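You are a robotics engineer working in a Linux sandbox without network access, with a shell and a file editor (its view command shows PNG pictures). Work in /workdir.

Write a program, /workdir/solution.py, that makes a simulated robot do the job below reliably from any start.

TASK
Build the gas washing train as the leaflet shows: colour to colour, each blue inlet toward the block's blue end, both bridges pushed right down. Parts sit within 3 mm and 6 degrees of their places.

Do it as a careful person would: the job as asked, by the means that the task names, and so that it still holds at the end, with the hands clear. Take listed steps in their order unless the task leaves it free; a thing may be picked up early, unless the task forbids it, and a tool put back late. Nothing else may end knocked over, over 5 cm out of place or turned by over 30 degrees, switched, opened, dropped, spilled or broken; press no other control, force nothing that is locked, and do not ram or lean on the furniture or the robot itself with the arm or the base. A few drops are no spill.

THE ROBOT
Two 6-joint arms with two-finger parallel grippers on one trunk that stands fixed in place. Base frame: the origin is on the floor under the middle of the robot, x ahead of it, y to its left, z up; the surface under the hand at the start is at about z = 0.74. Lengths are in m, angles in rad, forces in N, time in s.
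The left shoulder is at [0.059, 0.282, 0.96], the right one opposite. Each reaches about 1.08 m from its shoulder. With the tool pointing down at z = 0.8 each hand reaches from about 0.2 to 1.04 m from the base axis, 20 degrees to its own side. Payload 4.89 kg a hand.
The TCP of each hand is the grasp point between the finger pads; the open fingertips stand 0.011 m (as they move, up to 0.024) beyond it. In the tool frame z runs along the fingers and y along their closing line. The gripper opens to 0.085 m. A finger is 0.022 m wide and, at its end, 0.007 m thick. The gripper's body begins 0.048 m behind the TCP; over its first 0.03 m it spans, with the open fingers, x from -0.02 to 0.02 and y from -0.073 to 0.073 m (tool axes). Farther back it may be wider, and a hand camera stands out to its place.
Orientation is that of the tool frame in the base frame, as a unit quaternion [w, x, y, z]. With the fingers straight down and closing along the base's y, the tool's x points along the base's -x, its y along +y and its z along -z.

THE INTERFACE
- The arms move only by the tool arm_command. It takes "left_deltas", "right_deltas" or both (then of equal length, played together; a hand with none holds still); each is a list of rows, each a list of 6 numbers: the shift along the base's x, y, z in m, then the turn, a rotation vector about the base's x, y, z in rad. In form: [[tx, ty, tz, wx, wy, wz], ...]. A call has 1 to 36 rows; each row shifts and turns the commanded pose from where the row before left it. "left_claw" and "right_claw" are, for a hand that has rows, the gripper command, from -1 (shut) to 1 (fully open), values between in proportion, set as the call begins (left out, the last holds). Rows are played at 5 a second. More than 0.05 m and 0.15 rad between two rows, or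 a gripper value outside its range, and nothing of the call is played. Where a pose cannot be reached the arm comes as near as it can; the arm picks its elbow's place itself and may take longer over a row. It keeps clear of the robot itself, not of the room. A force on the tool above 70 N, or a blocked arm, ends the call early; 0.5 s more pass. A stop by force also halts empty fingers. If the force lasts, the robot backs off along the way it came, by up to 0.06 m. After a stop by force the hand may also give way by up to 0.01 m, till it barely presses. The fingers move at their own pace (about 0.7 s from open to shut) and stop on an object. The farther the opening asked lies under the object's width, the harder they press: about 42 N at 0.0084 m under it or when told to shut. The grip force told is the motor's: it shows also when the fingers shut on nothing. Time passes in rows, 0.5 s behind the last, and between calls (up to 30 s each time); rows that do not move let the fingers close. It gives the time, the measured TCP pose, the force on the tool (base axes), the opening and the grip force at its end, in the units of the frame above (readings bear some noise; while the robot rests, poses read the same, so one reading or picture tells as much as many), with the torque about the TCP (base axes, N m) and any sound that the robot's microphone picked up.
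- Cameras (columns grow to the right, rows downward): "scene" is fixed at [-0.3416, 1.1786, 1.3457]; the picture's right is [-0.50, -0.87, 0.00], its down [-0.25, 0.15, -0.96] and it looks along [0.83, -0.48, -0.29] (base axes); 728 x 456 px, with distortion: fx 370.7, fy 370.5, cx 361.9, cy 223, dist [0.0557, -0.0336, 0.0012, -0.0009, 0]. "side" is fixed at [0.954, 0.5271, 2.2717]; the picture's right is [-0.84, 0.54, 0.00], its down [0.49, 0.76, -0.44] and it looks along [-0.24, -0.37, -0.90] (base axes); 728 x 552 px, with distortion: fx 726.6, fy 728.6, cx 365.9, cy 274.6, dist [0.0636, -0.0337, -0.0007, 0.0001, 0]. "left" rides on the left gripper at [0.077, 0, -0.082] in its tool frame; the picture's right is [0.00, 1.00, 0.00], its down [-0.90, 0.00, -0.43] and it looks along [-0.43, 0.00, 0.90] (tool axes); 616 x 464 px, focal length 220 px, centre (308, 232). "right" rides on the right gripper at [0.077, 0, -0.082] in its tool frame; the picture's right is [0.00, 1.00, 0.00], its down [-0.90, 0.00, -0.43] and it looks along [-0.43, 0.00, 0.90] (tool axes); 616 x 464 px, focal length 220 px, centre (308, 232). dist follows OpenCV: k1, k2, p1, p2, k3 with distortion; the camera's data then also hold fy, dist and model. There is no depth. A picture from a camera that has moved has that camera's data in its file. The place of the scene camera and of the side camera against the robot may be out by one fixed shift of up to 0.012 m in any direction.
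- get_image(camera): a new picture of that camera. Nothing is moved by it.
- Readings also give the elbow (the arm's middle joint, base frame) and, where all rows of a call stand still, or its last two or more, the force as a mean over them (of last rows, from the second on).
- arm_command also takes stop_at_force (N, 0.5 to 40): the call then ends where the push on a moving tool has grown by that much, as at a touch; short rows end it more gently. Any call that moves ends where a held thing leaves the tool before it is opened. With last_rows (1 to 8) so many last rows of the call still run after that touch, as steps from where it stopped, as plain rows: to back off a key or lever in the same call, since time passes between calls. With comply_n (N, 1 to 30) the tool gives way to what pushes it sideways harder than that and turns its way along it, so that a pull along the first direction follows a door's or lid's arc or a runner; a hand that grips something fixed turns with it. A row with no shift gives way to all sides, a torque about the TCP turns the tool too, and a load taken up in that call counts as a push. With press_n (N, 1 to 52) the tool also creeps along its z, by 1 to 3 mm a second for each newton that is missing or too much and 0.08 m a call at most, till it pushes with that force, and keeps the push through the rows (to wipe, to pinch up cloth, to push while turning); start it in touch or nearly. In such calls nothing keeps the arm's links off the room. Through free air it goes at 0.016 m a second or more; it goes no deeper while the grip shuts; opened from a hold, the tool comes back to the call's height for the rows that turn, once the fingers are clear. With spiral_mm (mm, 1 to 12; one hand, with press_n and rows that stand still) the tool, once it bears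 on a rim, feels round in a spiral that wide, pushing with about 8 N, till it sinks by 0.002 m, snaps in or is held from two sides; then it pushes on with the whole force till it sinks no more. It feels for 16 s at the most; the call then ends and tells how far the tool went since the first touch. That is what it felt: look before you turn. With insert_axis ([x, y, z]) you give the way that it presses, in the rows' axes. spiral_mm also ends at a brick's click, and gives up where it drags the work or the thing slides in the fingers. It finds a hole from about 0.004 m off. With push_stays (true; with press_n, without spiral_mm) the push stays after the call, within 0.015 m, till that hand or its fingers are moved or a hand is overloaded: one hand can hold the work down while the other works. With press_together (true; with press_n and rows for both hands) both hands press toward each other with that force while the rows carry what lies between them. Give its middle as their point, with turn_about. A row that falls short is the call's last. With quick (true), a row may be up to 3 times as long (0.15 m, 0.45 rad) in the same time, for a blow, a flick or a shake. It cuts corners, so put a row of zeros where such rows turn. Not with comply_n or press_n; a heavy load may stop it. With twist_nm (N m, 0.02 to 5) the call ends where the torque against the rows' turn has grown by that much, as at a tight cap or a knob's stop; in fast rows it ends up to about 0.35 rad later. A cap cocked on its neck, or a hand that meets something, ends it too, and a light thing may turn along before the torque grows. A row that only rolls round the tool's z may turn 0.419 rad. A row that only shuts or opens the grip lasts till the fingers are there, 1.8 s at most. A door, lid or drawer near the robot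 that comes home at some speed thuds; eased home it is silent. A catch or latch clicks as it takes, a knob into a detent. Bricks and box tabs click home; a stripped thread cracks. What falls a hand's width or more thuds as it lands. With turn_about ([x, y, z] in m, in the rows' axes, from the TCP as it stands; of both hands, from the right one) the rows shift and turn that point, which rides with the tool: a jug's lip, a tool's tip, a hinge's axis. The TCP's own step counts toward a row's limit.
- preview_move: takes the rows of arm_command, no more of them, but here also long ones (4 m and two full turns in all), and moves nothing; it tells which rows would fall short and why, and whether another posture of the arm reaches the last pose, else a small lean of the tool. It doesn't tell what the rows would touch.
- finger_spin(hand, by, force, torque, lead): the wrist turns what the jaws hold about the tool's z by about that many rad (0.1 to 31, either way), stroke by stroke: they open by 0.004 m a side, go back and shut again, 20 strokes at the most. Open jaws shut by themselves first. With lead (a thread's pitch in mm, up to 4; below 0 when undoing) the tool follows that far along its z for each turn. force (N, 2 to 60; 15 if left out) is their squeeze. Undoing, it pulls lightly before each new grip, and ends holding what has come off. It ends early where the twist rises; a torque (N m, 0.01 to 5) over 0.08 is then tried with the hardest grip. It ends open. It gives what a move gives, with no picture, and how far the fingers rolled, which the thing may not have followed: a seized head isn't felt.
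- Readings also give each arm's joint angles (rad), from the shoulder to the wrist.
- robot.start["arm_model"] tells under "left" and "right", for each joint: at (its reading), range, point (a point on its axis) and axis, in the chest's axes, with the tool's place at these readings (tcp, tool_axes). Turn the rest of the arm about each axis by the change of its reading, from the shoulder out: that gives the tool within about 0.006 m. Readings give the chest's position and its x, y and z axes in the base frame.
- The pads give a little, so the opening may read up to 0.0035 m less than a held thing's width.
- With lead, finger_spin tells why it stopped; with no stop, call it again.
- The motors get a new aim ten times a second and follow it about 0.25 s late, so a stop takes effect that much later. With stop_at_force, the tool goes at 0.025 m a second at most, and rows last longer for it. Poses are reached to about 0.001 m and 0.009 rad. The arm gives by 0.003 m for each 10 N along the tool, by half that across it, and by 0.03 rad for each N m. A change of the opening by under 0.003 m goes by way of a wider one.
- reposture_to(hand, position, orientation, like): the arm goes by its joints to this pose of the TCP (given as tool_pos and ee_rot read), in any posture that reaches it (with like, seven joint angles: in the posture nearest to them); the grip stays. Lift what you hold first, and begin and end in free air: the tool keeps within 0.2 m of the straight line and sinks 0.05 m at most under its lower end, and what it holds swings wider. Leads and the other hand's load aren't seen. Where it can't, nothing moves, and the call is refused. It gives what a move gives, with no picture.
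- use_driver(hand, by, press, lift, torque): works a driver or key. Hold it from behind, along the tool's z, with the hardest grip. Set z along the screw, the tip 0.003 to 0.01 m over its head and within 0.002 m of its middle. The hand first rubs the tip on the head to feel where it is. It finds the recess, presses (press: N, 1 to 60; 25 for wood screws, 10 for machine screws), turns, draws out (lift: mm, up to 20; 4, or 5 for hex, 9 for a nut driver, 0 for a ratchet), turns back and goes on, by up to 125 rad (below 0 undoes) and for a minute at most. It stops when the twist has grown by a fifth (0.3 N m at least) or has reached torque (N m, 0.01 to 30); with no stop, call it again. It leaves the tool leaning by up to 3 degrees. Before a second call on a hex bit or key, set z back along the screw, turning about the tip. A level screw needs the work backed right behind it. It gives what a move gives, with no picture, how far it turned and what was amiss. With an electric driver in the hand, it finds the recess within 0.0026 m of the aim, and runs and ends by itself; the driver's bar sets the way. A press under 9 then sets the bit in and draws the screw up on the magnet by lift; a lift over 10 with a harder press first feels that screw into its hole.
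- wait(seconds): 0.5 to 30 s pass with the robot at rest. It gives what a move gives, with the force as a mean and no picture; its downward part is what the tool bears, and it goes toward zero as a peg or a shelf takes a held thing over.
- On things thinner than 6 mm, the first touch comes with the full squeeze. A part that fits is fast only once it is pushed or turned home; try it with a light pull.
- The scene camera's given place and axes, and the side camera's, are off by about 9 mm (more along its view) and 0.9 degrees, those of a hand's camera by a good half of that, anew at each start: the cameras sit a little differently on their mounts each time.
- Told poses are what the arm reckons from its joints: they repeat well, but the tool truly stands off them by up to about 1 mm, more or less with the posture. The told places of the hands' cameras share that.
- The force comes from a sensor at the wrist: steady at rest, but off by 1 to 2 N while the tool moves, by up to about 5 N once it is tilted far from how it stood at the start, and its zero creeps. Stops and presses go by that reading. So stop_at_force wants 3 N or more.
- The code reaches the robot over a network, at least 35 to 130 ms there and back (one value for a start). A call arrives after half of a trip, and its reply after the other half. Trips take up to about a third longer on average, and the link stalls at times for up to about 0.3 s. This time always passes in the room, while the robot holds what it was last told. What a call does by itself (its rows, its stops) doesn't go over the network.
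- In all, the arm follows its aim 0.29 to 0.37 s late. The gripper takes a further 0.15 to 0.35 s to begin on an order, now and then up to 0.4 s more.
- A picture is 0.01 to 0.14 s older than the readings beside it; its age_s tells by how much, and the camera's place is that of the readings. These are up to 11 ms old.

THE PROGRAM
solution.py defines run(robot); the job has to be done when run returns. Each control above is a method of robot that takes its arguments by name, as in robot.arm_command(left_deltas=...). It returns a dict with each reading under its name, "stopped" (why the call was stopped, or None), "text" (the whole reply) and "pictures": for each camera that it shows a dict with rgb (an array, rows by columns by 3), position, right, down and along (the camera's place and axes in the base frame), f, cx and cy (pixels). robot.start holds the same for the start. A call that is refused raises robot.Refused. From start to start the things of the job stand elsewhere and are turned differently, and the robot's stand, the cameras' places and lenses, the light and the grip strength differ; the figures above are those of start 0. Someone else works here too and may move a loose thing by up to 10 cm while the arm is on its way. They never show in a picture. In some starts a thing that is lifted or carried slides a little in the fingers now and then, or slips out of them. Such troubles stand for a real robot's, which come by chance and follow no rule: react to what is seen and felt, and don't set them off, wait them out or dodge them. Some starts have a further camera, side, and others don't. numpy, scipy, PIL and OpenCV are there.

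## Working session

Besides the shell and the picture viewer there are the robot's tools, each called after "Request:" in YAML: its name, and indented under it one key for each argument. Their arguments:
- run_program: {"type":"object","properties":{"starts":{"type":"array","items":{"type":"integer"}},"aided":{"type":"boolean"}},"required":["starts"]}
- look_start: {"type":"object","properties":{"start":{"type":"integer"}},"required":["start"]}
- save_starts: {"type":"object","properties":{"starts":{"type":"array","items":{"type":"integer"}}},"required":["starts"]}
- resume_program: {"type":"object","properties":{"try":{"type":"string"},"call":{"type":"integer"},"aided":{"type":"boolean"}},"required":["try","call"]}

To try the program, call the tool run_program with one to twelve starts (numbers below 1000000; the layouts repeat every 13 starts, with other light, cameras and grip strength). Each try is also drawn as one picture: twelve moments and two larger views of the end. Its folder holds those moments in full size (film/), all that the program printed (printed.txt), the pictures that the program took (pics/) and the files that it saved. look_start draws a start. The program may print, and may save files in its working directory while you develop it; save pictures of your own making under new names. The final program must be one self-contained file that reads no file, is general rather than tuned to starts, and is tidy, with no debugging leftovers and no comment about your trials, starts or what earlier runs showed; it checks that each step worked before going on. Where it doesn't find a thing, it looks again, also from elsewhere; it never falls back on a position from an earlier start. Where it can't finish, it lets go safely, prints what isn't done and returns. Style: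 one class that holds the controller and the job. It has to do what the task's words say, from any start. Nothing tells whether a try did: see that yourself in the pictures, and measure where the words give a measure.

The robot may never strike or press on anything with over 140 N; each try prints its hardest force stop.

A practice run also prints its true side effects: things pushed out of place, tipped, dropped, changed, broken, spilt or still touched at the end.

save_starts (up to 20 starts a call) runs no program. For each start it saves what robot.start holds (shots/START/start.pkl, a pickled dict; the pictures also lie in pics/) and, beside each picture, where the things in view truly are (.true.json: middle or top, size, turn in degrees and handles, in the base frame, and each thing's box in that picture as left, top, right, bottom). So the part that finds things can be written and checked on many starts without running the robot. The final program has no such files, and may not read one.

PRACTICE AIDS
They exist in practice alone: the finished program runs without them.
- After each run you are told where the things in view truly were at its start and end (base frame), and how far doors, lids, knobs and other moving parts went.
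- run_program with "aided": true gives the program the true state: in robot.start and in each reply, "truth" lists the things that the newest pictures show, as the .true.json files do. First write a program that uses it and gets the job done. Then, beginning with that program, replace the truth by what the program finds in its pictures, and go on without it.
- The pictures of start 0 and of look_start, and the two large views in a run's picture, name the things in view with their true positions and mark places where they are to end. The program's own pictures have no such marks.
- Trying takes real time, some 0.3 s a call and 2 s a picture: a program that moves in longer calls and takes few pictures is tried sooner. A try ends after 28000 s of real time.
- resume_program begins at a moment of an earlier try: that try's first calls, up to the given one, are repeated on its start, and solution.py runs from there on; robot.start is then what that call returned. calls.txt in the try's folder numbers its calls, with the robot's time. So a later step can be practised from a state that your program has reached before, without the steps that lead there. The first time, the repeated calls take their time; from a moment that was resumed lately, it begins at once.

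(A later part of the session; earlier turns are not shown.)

```bash
cd /workdir; ls; ls dev | head -150; wc -l dev/core.py dev/kin.py dev/parts.py dev/search.py dev/space.py dev/main.py; cat dev/build.py
```

```text
dev
dry
pics
runs
shots
sidecrop.py
solution.py
start0
v
__pycache__
build.py
core.py
devrun.py
dry.py
du.py
ed.py
fin.py
final_020.py.txt
final_025.py.txt
final_027.py.txt
kin.py
main.py
mock.py
models0.py
mont.py
n.sh
parts.py
search.py
space.py
sumup.py
t1.py
t10.py
t11.py
t12.py
t13.py
t14.py
t15.py
t16.py
t17.py
t18.py
t19.py
t2.py
t20.py
t21.py
t22.py
t23.py
t24.py
t25.py
t26.py
t27.py
t28.py
t29.py
t3.py
t30.py
t31.py
t32.py
t33.py
t34.py
t35.py
t36.py
t37.py
t38.py
t39.py
t4.py
t40.py
t41.py
t42.py
t43.py
t44.py
t45.py
t46.py
t47.py
t48.py
t49.py
t5.py
t50.py
t51.py
t52.py
t53.py
t54.py
t6.py
t7.py
t8.py
t9.py
truth.py
x_drop.py
x_fault.py
x_neck.py
x_prev.py
xl.py
   318 dev/core.py
    70 dev/kin.py
   115 dev/parts.py
   210 dev/search.py
   226 dev/space.py
  1080 dev/main.py
  2019 total
"""dev/build.py [dev]: writes solution.py, either the single-file program or a frozen copy with logging."""
import ast,re,sys
names=['core','kin','parts','search','space','main']
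src={n:open(f'/workdir/dev/{n}.py').read() for n in names}
head='''"""Builds the gas washing train: bottles into the block, heads onto the bottles, bridges onto the heads.

Every thing is a small model of convex pieces. Its pose is found by fitting the model's outline to pictures of
the hand cameras; grips and ways are chosen against the same models, and each step is measured afterwards.
"""
import functools
import itertools
from types import SimpleNamespace as Record

import cv2
import numpy as np
from scipy import ndimage
from scipy.spatial import ConvexHull
from scipy.spatial.transform import Rotation
'''
titles={'core':'Poses, shapes and edge fitting','kin':'Arm kinematics','parts':'Models of the things','search':'Searching pictures','space':'Gripper shape, clearance and grips','main':'The robot and the job'}
body=''
for n in names:
    t=re.sub(r'^(import|from) .*\n','',src[n],flags=re.M).strip('\n')
    body+=f'\n\n# {titles[n]}\n\n'+('\n' if t.startswith(('def ','class ')) else '')+t+'\n'
text=head+body
if 'dev' in sys.argv:
    d=re.sub(r'^(from main import \*|import main)\n','',open('/workdir/dev/devrun.py').read(),flags=re.M).replace('main.PATIENCE','PATIENCE')
    text+='\n'+d+'\ndef run(robot): develop(robot)\n'+''.join(open(a).read() for a in sys.argv[2:])
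else:
    lines=text.split('\n'); drop=set()
    for node in ast.walk(ast.parse(text)):
        if isinstance(node,ast.Expr) and isinstance(node.value,ast.Call) and getattr(node.value.func,'attr','')=='note': drop|=set(range(node.lineno-1,node.end_lineno))
        if isinstance(node,ast.FunctionDef) and node.name=='note': drop|=set(range(node.lineno-1,node.end_lineno+1))
    text='\n'.join(l for i,l in enumerate(lines) if i not in drop)
compile(text,'solution.py','exec')
open('/workdir/solution.py','w').write(text); print(len(text.split('\n')),'lines; longest',max(map(len,text.split('\n'))))
```

```bash
cd /workdir; for f in core kin parts search space main; do diff /tmp/dev_before_mem/$f.py dev/$f.py; done | head -300; free -m; nproc
```

```text
121a122,125
> def as_bytes(shares):
>     return (shares * 255 + 0.5).astype(np.uint8)
> 
> 
145c149
<     return {tone: values.astype(np.float32) for tone, values in maps.items()}
---
>     return {tone: as_bytes(values) for tone, values in maps.items()}
153c157
<     values = cv2.remap(image, padded.reshape(-1, 512, 2), None, cv2.INTER_LINEAR)
---
>     values = cv2.remap(image, padded.reshape(-1, 512, 2), None, cv2.INTER_LINEAR).astype(np.float32)
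231c235
<         keep = sample(view.open, pixels) > 0.99
---
>         keep = sample(view.open, pixels) > 252
242c246
<     colours = sample(view.image, line)
---
>     colours = sample(view.rgb, line) * view.gains
246c250
<         inside = sample(view.maps[tone.removeprefix("pale ")], line)
---
>         inside = sample(view.maps[tone.removeprefix("pale ")], line) / 255
5,6c5,6
<     """A hand camera's picture with its colour maps; .open is 1 where the picture may be used."""
<     image = picture["rgb"].astype(np.float32) * gains
---
>     """A hand camera's picture with its colour maps, all in bytes; .open is full where the picture may be used."""
>     rgb = np.ascontiguousarray(picture["rgb"], np.uint8)
8,9c8,9
<     return Record(told=frame(axes, picture["position"]), trim=trim, image=image, maps=tone_maps(image),
<                   open=np.pad(np.ones(np.subtract(image.shape[:2], 8), np.float32), 4), focal=picture["f"],
---
>     return Record(told=frame(axes, picture["position"]), trim=trim, rgb=rgb, gains=gains, maps=tone_maps(rgb * gains),
>                   open=np.pad(as_bytes(np.ones(np.subtract(rgb.shape[:2], 8))), 4), focal=picture["f"],
31c31,32
<     return cv2.warpPerspective(image, lens @ local, grid.size, flags=cv2.INTER_LINEAR | cv2.WARP_INVERSE_MAP)
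---
>     plan = cv2.warpPerspective(image, lens @ local, grid.size, flags=cv2.INTER_LINEAR | cv2.WARP_INVERSE_MAP)
>     return plan.astype(np.float32, copy=False)
41c42
<     return (view.open * ramp(-rays @ camera_pose(view)[2, :3], 0.3, 0.6)).astype(np.float32)
---
>     return as_bytes((view.open > 0) * ramp(-rays @ camera_pose(view)[2, :3], 0.3, 0.6))
49a51,70
> def plan_evidence(views, weights, grid, z, tone):
>     """How strongly the views show a tone on a level or, with no tone, an edge: complex, at twice its angle."""
>     fine = Record(low=grid.low - grid.step / 4, step=grid.step / 2, size=tuple(2 * count for count in grid.size))
>     total, seen = 0.0, 0.0
>     for view, weight in zip(views, weights):
>         share = plan_map(view, weight, grid, z) / 255
>         if tone:
>             values = cv2.dilate(plan_map(view, view.maps[tone], fine, z) / 255, np.ones((3, 3)))
>             values = cv2.resize(values, grid.size, interpolation=cv2.INTER_AREA)
>         else:
>             plan = plan_map(view, view.rgb, fine, z)
>             along_x, along_y = (cv2.Sobel(plan, -1, *order) / 4 for order in ((1, 0), (0, 1)))
>             doubled = np.dstack([(along_x ** 2 - along_y ** 2).sum(2), 2 * (along_x * along_y).sum(2)])
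>             doubled /= np.linalg.norm(doubled, axis=2, keepdims=True) + 25 ** 2
>             values = cv2.resize(cv2.GaussianBlur(doubled, (0, 0), 1), grid.size, interpolation=cv2.INTER_AREA)
>             values = values[..., 0] + 1j * values[..., 1]
>         total, seen = total + values * share, seen + share
>     return total / (seen + 0.5)
> 
> 
52,76c73
<     grid, fine = new_grid(low, high, 5 * MM), new_grid(np.array(low) - 1.25 * MM, high, 2.5 * MM)
<     weights = [worth(view) for view in views]
<     border = 50
<     levels = {}
< 
<     def level(z, tone):
<         if (z, tone) not in levels:
<             total, seen = 0.0, 0.0
<             for view, weight in zip(views, weights):
<                 share = plan_map(view, weight, grid, TABLE + z)
<                 if tone:
<                     values = plan_map(view, view.maps[tone], fine, TABLE + z)
<                     values = cv2.resize(cv2.dilate(values, np.ones((3, 3))), grid.size, interpolation=cv2.INTER_AREA)
<                 else:
<                     plan = plan_map(view, view.image, fine, TABLE + z)
<                     along_x, along_y = (cv2.Sobel(plan, -1, *order) / 4 for order in ((1, 0), (0, 1)))
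<                     doubled = np.dstack([(along_x ** 2 - along_y ** 2).sum(2), 2 * (along_x * along_y).sum(2)])
<                     doubled /= np.linalg.norm(doubled, axis=2, keepdims=True) + 25 ** 2
<                     values = cv2.resize(cv2.GaussianBlur(doubled, (0, 0), 1), grid.size, interpolation=cv2.INTER_AREA)
<                     values = values[..., 0] + 1j * values[..., 1]
<                 total, seen = total + values * share, seen + share
<             levels[z, tone] = np.pad(total / (seen + 0.5), border)
<         return levels[z, tone]
< 
<     probes = []
---
>     grid, border, levels = new_grid(low, high, 5 * MM), 50, {}
80c77
<                 probes.append((point, np.arctan2(out[1], out[0]), level(round(point[2], 2), None)))
---
>                 levels.setdefault((round(point[2], 2), None), []).append((point, np.arctan2(out[1], out[0])))
83,84c80,81
<                 probes.append((inside, None, level(round(inside[2], 2), marks.tone)))
<     yaws = np.radians(np.arange(0, 360, 4))
---
>                 levels.setdefault((round(inside[2], 2), marks.tone), []).append((inside, 0))
>     weights, yaws = [worth(view) for view in views], np.radians(np.arange(0, 360, 4))
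86,87c83,85
<     for score, yaw in zip(scores, yaws):
<         for point, angle, values in probes:
---
>     for (z, tone), spots in levels.items():
>         values = np.pad(plan_evidence(views, weights, grid, TABLE + z, tone), border)
>         for (score, yaw), (point, angle) in itertools.product(zip(scores, yaws), spots):
90c88
<             score += window if angle is None else (window * np.complex64(np.exp(-2j * (angle + yaw)))).real
---
>             score += window if tone else (window * np.complex64(np.exp(-2j * (angle + yaw)))).real
99,101c97,99
<     shares = np.array([plan_map(view, worth(view), grid, z) for view in views])
<     blues = np.array([plan_map(view, view.image @ np.float32([-1, 0, 1]) / (view.image.sum(2) + 10), grid, z)
<                       for view in views])
---
>     shares = np.array([plan_map(view, worth(view), grid, z) / 255 for view in views])
>     plans = (plan_map(view, view.rgb, grid, z) * view.gains for view in views)
>     blues = np.array([(plan[..., 2] - plan[..., 0]) / (plan.sum(2) + 10) for plan in plans])
143c141
<     """How strongly the views that see a place show each tone there; cells are indexed by z, y and x."""
---
>     """How strongly, in bytes, the views that see a place show each tone there; cells are indexed by z, y and x."""
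146c144
<     totals = np.zeros((len(levels),) + grid.size[::-1] + (len(TONES) + 1,), np.float32)
---
>     sources = []
148,153c146,154
<         layers = np.dstack([view.maps[tone] for tone in TONES] + [np.ones_like(view.open)]) * worth(view)[..., None]
<         heights = hit_heights(view, screens)
<         for total, z in zip(totals, levels):
<             total += plan_map(view, layers, grid, z) * (plan_map(view, heights, grid, z) < z)[..., None]
<     totals /= totals[..., -1:] + 0.7
<     return Record(low=np.array(low, float), step=grid.step, tones=dict(zip(TONES, np.moveaxis(totals, -1, 0))))
---
>         weight = worth(view)
>         layers = np.dstack([cv2.multiply(view.maps[tone], weight, scale=1 / 255) for tone in TONES] + [weight])
>         sources.append((view, layers, hit_heights(view, screens)))
>     tones = np.zeros((len(TONES), len(levels)) + grid.size[::-1], np.uint8)
>     for index, z in enumerate(levels):
>         total = sum(plan_map(view, layers, grid, z) * (plan_map(view, heights, grid, z) < z)[..., None]
>                     for view, layers, heights in sources)
>         tones[:, index] = np.moveaxis(as_bytes(total[..., :-1] / (total[..., -1:] + 0.7 * 255)), -1, 0)
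>     return Record(low=np.array(low, float), step=grid.step, tones=dict(zip(TONES, tones)))
170c171,172
<         scores = scores + sign.weight * ndimage.map_coordinates(volume.tones[sign.tone], cells, order=1).sum(1)
---
>         values = ndimage.map_coordinates(volume.tones[sign.tone], cells, np.float32, order=1)
>         scores = scores + sign.weight * values.sum(1) / 255
179c181
<     plan = ndimage.gaussian_filter(volume.tones[part.tone][level], part.blob / volume.step)
---
>     plan = ndimage.gaussian_filter(volume.tones[part.tone][level] / 255, part.blob / volume.step)
192c194
<     coarse = ndimage.uniform_filter(volume.tones[part.tone], 2)[::2, ::2, ::2]
---
>     coarse = ndimage.uniform_filter(volume.tones[part.tone], 2, np.float32)[::2, ::2, ::2].copy()
               total        used        free      shared  buff/cache   available
Mem:            3984         360        3479          13         383        3624
Swap:              0           0           0
2
```

```bash
cd /workdir; python3 dev/build.py; python3 -m pyflakes solution.py 2>&1 | head; sed -n 1,560p solution.py | cut -c1-125 | head -420
```

```text
2016 lines; longest 120
python3.13: No module named pyflakes
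"""Builds the gas washing train: bottles into the block, heads onto the bottles, bridges onto the heads.

Every thing is a small model of convex pieces. Its pose is found by fitting the model's outline to pictures of
the hand cameras; grips and ways are chosen against the same models, and each step is measured afterwards.
"""
import functools
import itertools
from types import SimpleNamespace as Record

import cv2
import numpy as np
from scipy import ndimage
from scipy.spatial import ConvexHull
from scipy.spatial.transform import Rotation


# Poses, shapes and edge fitting

X, Y, Z = np.eye(3)
MM = 0.001
FREE = 1.0
TINTS = {"pale red": (0.82, -0.41, -0.41), "pale yellow": (0.53, 0.27, -0.8), "pale green": (-0.63, 0.77, -0.14)}


def altered(record, **changes):
    return Record(**{**vars(record), **changes})


def frame(rotation=np.eye(3), position=(0, 0, 0)):
    pose = np.eye(4)
    pose[:3, :3] = rotation
    pose[:3, 3] = position
    return pose


def turn(vector):
    return Rotation.from_rotvec(vector).as_matrix()


def shift(vector):
    return frame(position=vector)


def twist(six):
    return frame(turn(six[3:]), six[:3])


def upright(position, yaw):
    return frame(turn(Z * yaw), position)


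def yaw_of(pose):
    return np.arctan2(pose[1, 0], pose[0, 0])


def tilt_of(pose):
    return np.arccos(np.clip(pose[2, 2], -1, 1))


def invert(pose):
    return np.linalg.inv(pose)


def apply(pose, points):
    return np.asarray(points) @ pose[:3, :3].T + pose[:3, 3]


def unit(vectors):
    vectors = np.asarray(vectors, float)
    return vectors / (np.linalg.norm(vectors, axis=-1, keepdims=True) + 1e-12)


def ring(count):
    angles = np.arange(count) * 2 * np.pi / count
    return np.c_[np.cos(angles), np.sin(angles), np.zeros(count)]


def solid(points, sides, skin, pose, tone=None, clear=False):
    """A convex piece: its corners, its faces, closer bounds with bevels, and points spread over its surface."""
    normals = np.vstack([ring(sides), Z, -Z, unit(ring(8) + Z), unit(ring(8) - Z), ring(4) @ turn(Z * np.pi / 4)])
    points, normals = apply(pose, points), normals @ pose[:3, :3].T
    centre, bounds = (points.min(0) + points.max(0)) / 2, np.c_[normals, -(points @ normals.T).max(0)]
    return Record(points=points, planes=bounds[:sides + 2], bounds=bounds, skin=apply(pose, skin), tone=tone,
                  clear=clear, centre=centre, radius=np.linalg.norm(points - centre, axis=1).max())


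def lathe(profile, x=0.0, y=0.0, z=0.0, lean=0.0, tone=None, clear=False):
    """A round piece from (radius, height) pairs in millimetres, its axis leaning toward x."""
    radii, heights = np.array(profile).T * MM
    points = np.vstack([ring(36) * radius + Z * height for radius, height in zip(radii, heights)])
    skin = np.vstack([ring(int(radii.max() / MM) + 2) * np.interp(height, heights, radii) + Z * height
                      for height in np.linspace(heights[0], heights[-1], int(np.ptp(heights) / (6 * MM)) + 2)])
    return solid(points, 12, skin, frame(turn(Y * np.radians(lean)), np.array([x, y, z]) * MM), tone, clear)


def box(xs, ys, zs, pose=np.eye(4)):
    points = np.array(list(itertools.product(xs, ys, zs))) * MM
    return solid(points, 4, points, pose)


def edge_marks(corners, tone=None, normal=Z, closed=True, step=4.0):
    """Samples of a flat outline that runs anticlockwise round its normal: point, way out, normal."""
    corners = np.array(corners, float)
    rows = []
    for a, b in list(zip(corners, np.roll(corners, -1, 0)))[:None if closed else -1]:
        count = max(1, int(np.linalg.norm(b - a) / step))
        out = unit(np.cross(b - a, normal))
        rows += [np.r_[(a + (b - a) * (i + 0.5) / count) * MM, out, normal] for i in range(count)]
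    return Record(rows=np.array(rows), tone=tone)


def rectangle_marks(xs, ys, z, tone=None, step=4.0):
    return edge_marks([(xs[i], ys[j], z) for i, j in ((0, 0), (1, 0), (1, 1), (0, 1))], tone, step=step)


def circle_marks(x, y, z, radius, tone=None, count=24):
    out = ring(count)
    return Record(rows=np.c_[(out * radius + (x, y, z)) * MM, out, np.tile(Z, (count, 1))], tone=tone)


def band_marks(radius, zs, tone, count=72):
    out = ring(count)
    rows = [np.c_[(out * radius + Z * z) * MM, np.tile(way, (count, 1)), out] for z, way in zip(zs, (-Z, Z))]
    return Record(rows=np.vstack(rows), tone=tone)


def ramp(values, low, high):
    return np.clip((values - low) / (high - low), 0, 1)


def as_bytes(shares):
    return (shares * 255 + 0.5).astype(np.uint8)


def white_gains(rgb):
    pixels = cv2.blur(rgb, (5, 5)).reshape(-1, 3).astype(np.float32)
    top, low = pixels.max(1), pixels.min(1)
    pixels = pixels[(top < 245) & (top > 60) & (top - low < 0.22 * top)]
    if len(pixels) < 500:
        return np.ones(3, np.float32)
    bright = pixels[pixels[:, 1] >= np.quantile(pixels[:, 1], 0.85)]
    white = np.median(bright, axis=0)
    return np.clip(white.mean() / white, 0.85, 1.18).astype(np.float32)


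def tone_maps(image):
    hue, sat, val = cv2.split(cv2.cvtColor(cv2.GaussianBlur(image, (0, 0), 0.6), cv2.COLOR_RGB2HSV))
    lit = ramp(sat * val, 12, 24)

    def near(middle, width):
        return ramp(np.abs((hue - middle + 180) % 360 - 180), width + 8, width)

    maps = {"red": near(2, 14) * ramp(sat, 0.28, 0.45) * lit,
            "yellow": near(47, 10) * ramp(sat, 0.36, 0.52) * ramp(sat * val, 40, 70),
            "green": near(135, 28) * ramp(sat, 0.18, 0.33) * lit,
            "blue": near(226, 11) * ramp(sat, 0.42, 0.54) * lit,
            "white": ramp(sat, 0.3, 0.2) * ramp(val, 70, 130) * ramp(image[..., 0] / (image[..., 2] + 1), 0.9, 0.98)}
    return {tone: as_bytes(values) for tone, values in maps.items()}


def sample(image, pixels):
    shape = pixels.shape[:-1]
    flat = pixels.reshape(-1, 2).astype(np.float32)
    padded = np.zeros((-(-len(flat) // 512) * 512, 2), np.float32)
    padded[:len(flat)] = flat
    values = cv2.remap(image, padded.reshape(-1, 512, 2), None, cv2.INTER_LINEAR).astype(np.float32)
    return values.reshape(len(padded), *image.shape[2:])[:len(flat)].reshape(shape + image.shape[2:])


def camera_pose(view):
    return view.told @ view.trim


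def project(view, local):
    depth = np.maximum(local[..., 2:], 0.01)
    return local[..., :2] / depth * view.focal + view.centre


def pixels_of(view, points):
    return project(view, apply(invert(camera_pose(view)), points))


def hidden(eye, points, parts, skip=()):
    """Which points have a solid of the parts between themselves and the eye."""
    result = np.zeros(len(points), bool)
    for part in parts:
        back = invert(part.pose)
        start, rays = apply(back, eye), (points - eye) @ part.pose[:3, :3]
        lengths = np.linalg.norm(rays, axis=1)
        for body in part.solids:
            if any(body is other for other in skip):
                continue
            to_centre = body.centre - start
            along = rays @ to_centre / lengths
            close = np.flatnonzero(to_centre @ to_centre - along ** 2 < body.radius ** 2)
            if not len(close):
                continue
            height = body.planes[:, :3] @ start + body.planes[:, 3] + 0.3 * MM
            slope = rays[close] @ body.planes[:, :3].T
            crossing = -height / np.where(np.abs(slope) < 1e-9, 1e-9, slope)
            enter = np.where(slope < -1e-9, crossing, 0).max(1)
            leave = np.where(slope >= -1e-9, crossing, 9).min(1)
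            result[close] |= (enter < leave) & (enter < 1 - 0.5 * MM / lengths[close])
    return result


def outlines(part, view, others):
    """Visible edge samples of a part: (tone, points in the base frame, pixels, normals in the picture)."""
    camera = camera_pose(view)
    eye, to_camera = camera[:3, 3], invert(camera) @ part.pose
    groups = []
    for body in part.solids:
        local = apply(to_camera, body.points)
        end_on = abs(unit(local.mean(0)) @ to_camera[:3, 2]) > 0.7
        if body.tone is None or local[:, 2].min() < 0.02 or part.kind == "bottle" and end_on:
            continue
        flat = project(view, local)
        order = cv2.convexHull(flat.astype(np.float32), returnPoints=False)[:, 0]
        order = np.r_[order, order[0]]
        steps = np.diff(flat[order], axis=0)
        run = np.r_[0, np.cumsum(np.linalg.norm(steps, axis=1) + 1e-9)]
        count = int(np.clip(run[-1] / 2.0, 8, 70))
        at = (np.arange(count) + 0.5) * run[-1] / count
        side = np.searchsorted(run, at) - 1
        share = ((at - run[side]) / (run[side + 1] - run[side]))[:, None]
        points = body.points[order[side]] * (1 - share) + body.points[order[side + 1]] * share
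        groups.append((body, body.tone, points, unit(steps[side][:, ::-1] * (1, -1))))
    for marks in part.marks:
        points, out, normal = np.split(marks.rows, 3, axis=1)
        facing = np.sum(unit(apply(invert(part.pose), eye) - points) * normal, axis=1) > 0.25
        facing &= apply(to_camera, points)[:, 2] > 0.075
        points, out, normal = points[facing], out[facing], normal[facing]
        here, across, along = (project(view, apply(to_camera, points + step * MM))
                               for step in (0, out, np.cross(normal, out)))
        normals = unit((along - here)[:, ::-1] * (1, -1))
        normals *= np.sign(np.sum(normals * (across - here), axis=1, keepdims=True))
        groups.append((None, marks.tone, points, normals))
    found, glass = [], [body for body in part.solids if body.clear]
    for body, tone, points, normals in groups:
        if not len(points):
            continue
        points = apply(part.pose, points)
        pixels = pixels_of(view, points)
        keep = sample(view.open, pixels) > 252
        keep[keep] = ~hidden(eye, points[keep], others + [part] * (part.kind != "bottle"), [body] + glass)
        if keep.any():
            found.append((tone, points[keep], pixels[keep], normals[keep]))
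    return found


def find_edges(view, tone, pixels, normals, reach):
    """Along each normal, the offset in pixels of the best edge of that tone, and its strength."""
    offsets = np.arange(-reach - 2.5, reach + 2.51, 0.5)
    line = pixels[:, None] + normals[:, None] * offsets[:, None]
    colours = sample(view.rgb, line) * view.gains
    contrast = np.linalg.norm(colours[:, 7:-3] - colours[:, 3:-7], axis=2)
    strength = contrast / (contrast + 25)
    if tone not in (None, "any"):
        inside = sample(view.maps[tone.removeprefix("pale ")], line) / 255
        drop = inside[:, 2:-8] - inside[:, 8:-2]
        if tone in TINTS:
            tints = (colours - colours.mean(2, keepdims=True)) / (colours.sum(2, keepdims=True) + 30)
            own, change = tints[:, 2:-8], tints[:, 2:-8] - tints[:, 8:-2]
            drop = np.maximum(drop, ramp(change @ TINTS[tone], 0.02, 0.08) * ramp(unit(change) @ TINTS[tone], 0.6, 0.8)
                              * ramp(unit(own) @ TINTS[tone], 0.75, 0.9))
        if tone == "white":
            brighter = colours[:, 3:-7].min(2) > colours[:, 7:-3].min(2)
            drop = np.maximum(drop, 0.7 * inside[:, 2:-8] * brighter)
        strength = strength * np.clip(drop, 0, 1)
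    best = np.argmax(strength * np.exp(-0.5 * (offsets[5:-5] / (reach + 0.5)) ** 2), axis=1)
    rows = np.arange(len(best))
    window = colours[rows[:, None], best[:, None] + np.arange(11)]
    slopes = np.diff(window, axis=1)
    slopes = np.maximum(np.einsum("nkc,nc->nk", slopes, unit(slopes[:, 3:7].sum(1))), 0)
    slopes = np.maximum(slopes - 0.3 * slopes[:, 2:8].max(1, keepdims=True), 0) * (0.3, 0.7, 1, 1, 1, 1, 1, 1, 0.7, 0.3)
    fine = slopes @ (np.arange(10) - 4.5) / (slopes.sum(1) + 1e-6) * 0.5
    return offsets[best + 5] + fine, strength[rows, best]


def refine(parts, views, others=(), reaches=(5, 3, 2, 1.5), trim=None):
    """Fits the parts' poses to the edges in the views; with trim, a camera's mount too.

    part.slack holds how far each of its six freedoms may go, in the axes part.basis.
    Each part gets .support, the share of its visible outline that lies on an edge."""
    count = 6 * len(parts) + 6
    slack = np.concatenate([part.slack for part in parts] + [[6 * MM] * 3 + [0.012] * 3])
    stiffness = 1 / np.maximum(slack, 1e-7) ** 2
    total = np.zeros(count)
    for reach in reaches:
        rows, misses, weights, owners = [], [], [], []
        for view in views:
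            camera = camera_pose(view)
            for index, part in enumerate(parts):
                rest = [other for other in list(parts) + list(others) if other is not part]
                basis = part.pose @ part.basis
                for tone, points, pixels, normals in outlines(part, view, rest):
                    miss, strength = find_edges(view, tone, pixels, normals, reach)
                    local = apply(invert(camera), points)
                    pull = np.c_[normals, -np.sum(normals * local[:, :2], axis=1) / local[:, 2]]
                    pull *= view.focal / local[:, 2:]
                    own = pull @ camera[:3, :3].T @ basis[:3, :3]
                    row = np.zeros((len(points), count))
                    row[:, 6 * index:6 * index + 6] = np.c_[own, np.cross(apply(invert(basis), points), own)]
                    if view.trim is trim:
                        row[:, -6:] = -np.c_[pull, np.cross(local, pull)]
                    rows.append(row)
                    misses.append(miss)
                    weights.append(ramp(strength, 0.12, 0.45) * (0.6 if tone in ("white", "any", None) else 1))
                    owners.append(np.full(len(points), index))
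        if not rows:
            for part in parts:
                part.support, part.samples = 0.0, 0
            return
        rows, misses, weights, owners = (np.concatenate(a) for a in (rows, misses, weights, owners))
        step = np.zeros(count)
        for scale in np.array([1.0, 0.6, 0.4, 0.3, 0.3]) * reach:
            robust = weights / (1 + ((misses - rows @ step) / scale) ** 2) ** 2
            step = np.linalg.solve(rows.T @ (rows * robust[:, None]) + np.diag(stiffness),
                                   rows.T @ (robust * misses) - stiffness * total)
        total += step
        on_edge = (np.abs(misses - rows @ step) < 1.0) & (weights > 0.2)
        for index, part in enumerate(parts):
            part.pose = part.pose @ part.basis @ twist(step[6 * index:6 * index + 6]) @ invert(part.basis)
            part.samples = int(np.sum(owners == index))
            part.support = on_edge[owners == index].sum() / max(part.samples, 1)
        if trim is not None:
            trim[:] = trim @ twist(step[-6:])


# Arm kinematics


def arm_of(model, chest):
    """Link lengths of an arm, and the mirror that makes a right arm of it."""
    points, axes = np.array(model["point"]) + chest, np.array(model["axis"])
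    across = axes[1]

    def planar(a, b):
        return np.linalg.norm(np.cross(b - a, across))

    tcp = np.array(model["tcp"]) + chest
    tool_z = np.array(model["tool_axes"])[:, 2]
    wrist_link = np.linalg.norm(np.cross(points[6] - points[5], tool_z))
    hand = (tcp - points[5]) @ tool_z
    mirror = np.array([1.0, axes[0][2], 1.0])
    return Record(base=points[0] * mirror, mirror=mirror, offset=abs((points[5] - points[0]) @ across),
                  upper=planar(points[1], points[3]), fore=planar(points[3], points[4]),
                  wrist=wrist_link, hand=hand, limits=np.delete(np.array(model["range"]), 2, 0))


def joints_for(arm, poses):
    """Joint angles for tool poses, elbow up: a straight arm where a pose is too far, not-a-number where too near."""
    tool_x, tool_z = poses[..., :3, 0] * arm.mirror, poses[..., :3, 2] * arm.mirror
    wrist = poses[..., :3, 3] * arm.mirror - arm.hand * tool_z - arm.base
    with np.errstate(invalid="ignore"):
        pan = np.arctan2(wrist[..., 1], wrist[..., 0]) - np.arcsin(arm.offset / np.hypot(wrist[..., 0], wrist[..., 1]))
        out = np.stack([np.cos(pan), np.sin(pan), 0 * pan], -1)
        across = np.cross(Z, out)
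        link = unit(np.cross(tool_z, across))
        reach = np.sum((wrist - arm.wrist * link) * out, -1)
        rise = (wrist - arm.wrist * link)[..., 2]
        stretch = (reach ** 2 + rise ** 2 - arm.upper ** 2 - arm.fore ** 2) / (2 * arm.upper * arm.fore)
        elbow = np.arccos(np.minimum(stretch, 1))
        lift = np.arctan2(reach, rise) - np.arctan2(arm.fore * np.sin(elbow), arm.upper + arm.fore * np.cos(elbow))
        pitch = np.arctan2(-link[..., 2], np.sum(link * out, -1))
        swing = np.arccos(np.sum(tool_z * across, -1))
        roll = np.arctan2(np.sum(tool_x * np.cross(link, tool_z), -1), -np.sum(tool_x * link, -1))
    return np.stack([pan, lift, elbow, lift + elbow - pitch, swing, roll], -1)


def within_reach(arm, joints):
    """Which postures keep off the joints' stops, with elbow and wrist bent."""
    inside = np.all((joints > arm.limits[:, 0] + 0.04) & (joints < arm.limits[:, 1] - 0.04), axis=1)
    return inside & (joints[:, 2] > 0.25) & (joints[:, 4] > 0.27) & (joints[:, 4] < 2.53)


def arm_shape(arm, joints):
    """Tool poses, and the places of shoulder, elbow (two sides), forearm end, wrist corner and wrist."""
    pan, lift, elbow, bend, swing, roll = np.moveaxis(joints[..., None], -2, 0)
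    out = np.concatenate([np.cos(pan), np.sin(pan), 0 * pan], -1)
    across = np.cross(Z, out)
    pitch = lift + elbow - bend
    link = np.cos(pitch) * out - np.sin(pitch) * Z
    knee = arm.base + arm.upper * (np.sin(lift) * out + np.cos(lift) * Z)
    end = knee + arm.fore * (np.sin(lift + elbow) * out + np.cos(lift + elbow) * Z)
    side = arm.offset * across
    wrist = end + side + arm.wrist * link
    tool_z = np.cos(swing) * across + np.sin(swing) * np.cross(across, link)
    tool_x = -np.cos(roll) * link + np.sin(roll) * np.cross(link, tool_z)
    tool_x, tool_z, tcp = (vector * arm.mirror for vector in (tool_x, tool_z, wrist + arm.hand * tool_z))
    poses = np.zeros(joints.shape[:-1] + (4, 4))
    poses[..., :3, :] = np.stack([tool_x, np.cross(tool_z, tool_x), tool_z, tcp], -1)
    poses[..., 3, 3] = 1
    return poses, np.stack([arm.base + side, knee + side, knee, end, end + side, wrist], -2) * arm.mirror


def finger_reach(width):
    """How far the fingertips stand beyond the TCP at an opening."""
    return np.sqrt(0.0575 ** 2 - (width / 2 - 0.0057) ** 2) - 0.033


# Models of the things

COLOURS = ("red", "yellow", "green")
TONES = COLOURS + ("blue", "white")
TABLE = 0.74
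SURVEY_HEIGHT = 0.32
TRAVEL_HEIGHT, CARRY_HEIGHT = 0.12, 0.02
BACK_OFF = 0.075
PATIENCE = 14
MOST_LEAN = 1.6
CAMERA_MOUNT = frame(turn(Y * -0.445) @ turn(Z * np.pi / 2), (0.077, 0, -0.082))
BRIDGE_SEAT = 38.5
STEP_SCALE = np.array([1, 1, 1, 0.2, 0.2, 0.2])
PITCH, BLOCK_TOP, SOCKET_FLOOR = 76, 34, 9
BOTTLE_TOP, NIPPLE_X, NIPPLE_TOP, SLEEVE_X = 105.7, 17, 52, 21
DIP_TUBE = {"red": 45, "yellow": 85, "green": 85}
ANY_POSE = np.full(6, FREE)
TOLERANCE = np.array([2.8 * MM, 2.8 * MM, 0.09, 0.09])
STANDING = np.array([FREE, FREE, 0.3 * MM, 0, 0, FREE])
```

```bash
cd /workdir; ls runs | tail -30; ls shots; cat dev/t54.py
```

```text
024_start252
024_start256
025_start1001
025_start1002
025_start1003
025_start1004
025_start1005
025_start1006
025_start1007
025_start1008
025_start1009
025_start1010
025_start1011
025_start1013
026_start260
026_start267
026_start269
026_start271
027_start2002
027_start2004
027_start2005
027_start2006
027_start2007
027_start2008
027_start2009
027_start2010
027_start2011
027_start2012
027_start2013
027_start2014
0
1
10
100
1001
11
12
13
14
15
16
17
18
19
2
20
20002
2005
21
211
22
23
24
25
26
27
3
300003
4
5
6
7
8
9
999999
"""replays the survey of an unaided run from its pictures"""
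import sys,json,glob,resource,faulthandler,importlib.util,os; faulthandler.enable(); sys.path.insert(0,'/workdir/dev')
from mock import *
run=sys.argv[1]; start=int(run.split('start')[1])
def pic(f):
    p=json.load(open(f[:-4]+'.json')); p['rgb']=cv2.imread(f)[...,::-1].copy(); return p
fs=sorted(glob.glob(f'/workdir/runs/{run}/pics/*.png')); later=[f for f in fs if '/000_' not in f]
m=Mock(start); m.Refused=KeyError
m.get_image=lambda camera:{'pictures':{camera:pic(later.pop(0))}}
class J(Dev):
    def note(s,*w):
        super().note(*w,'| peak %d MB cpu %.0f'%(resource.getrusage(0).ru_maxrss/1024,time.process_time()))
j=J(m); j.survey()
```

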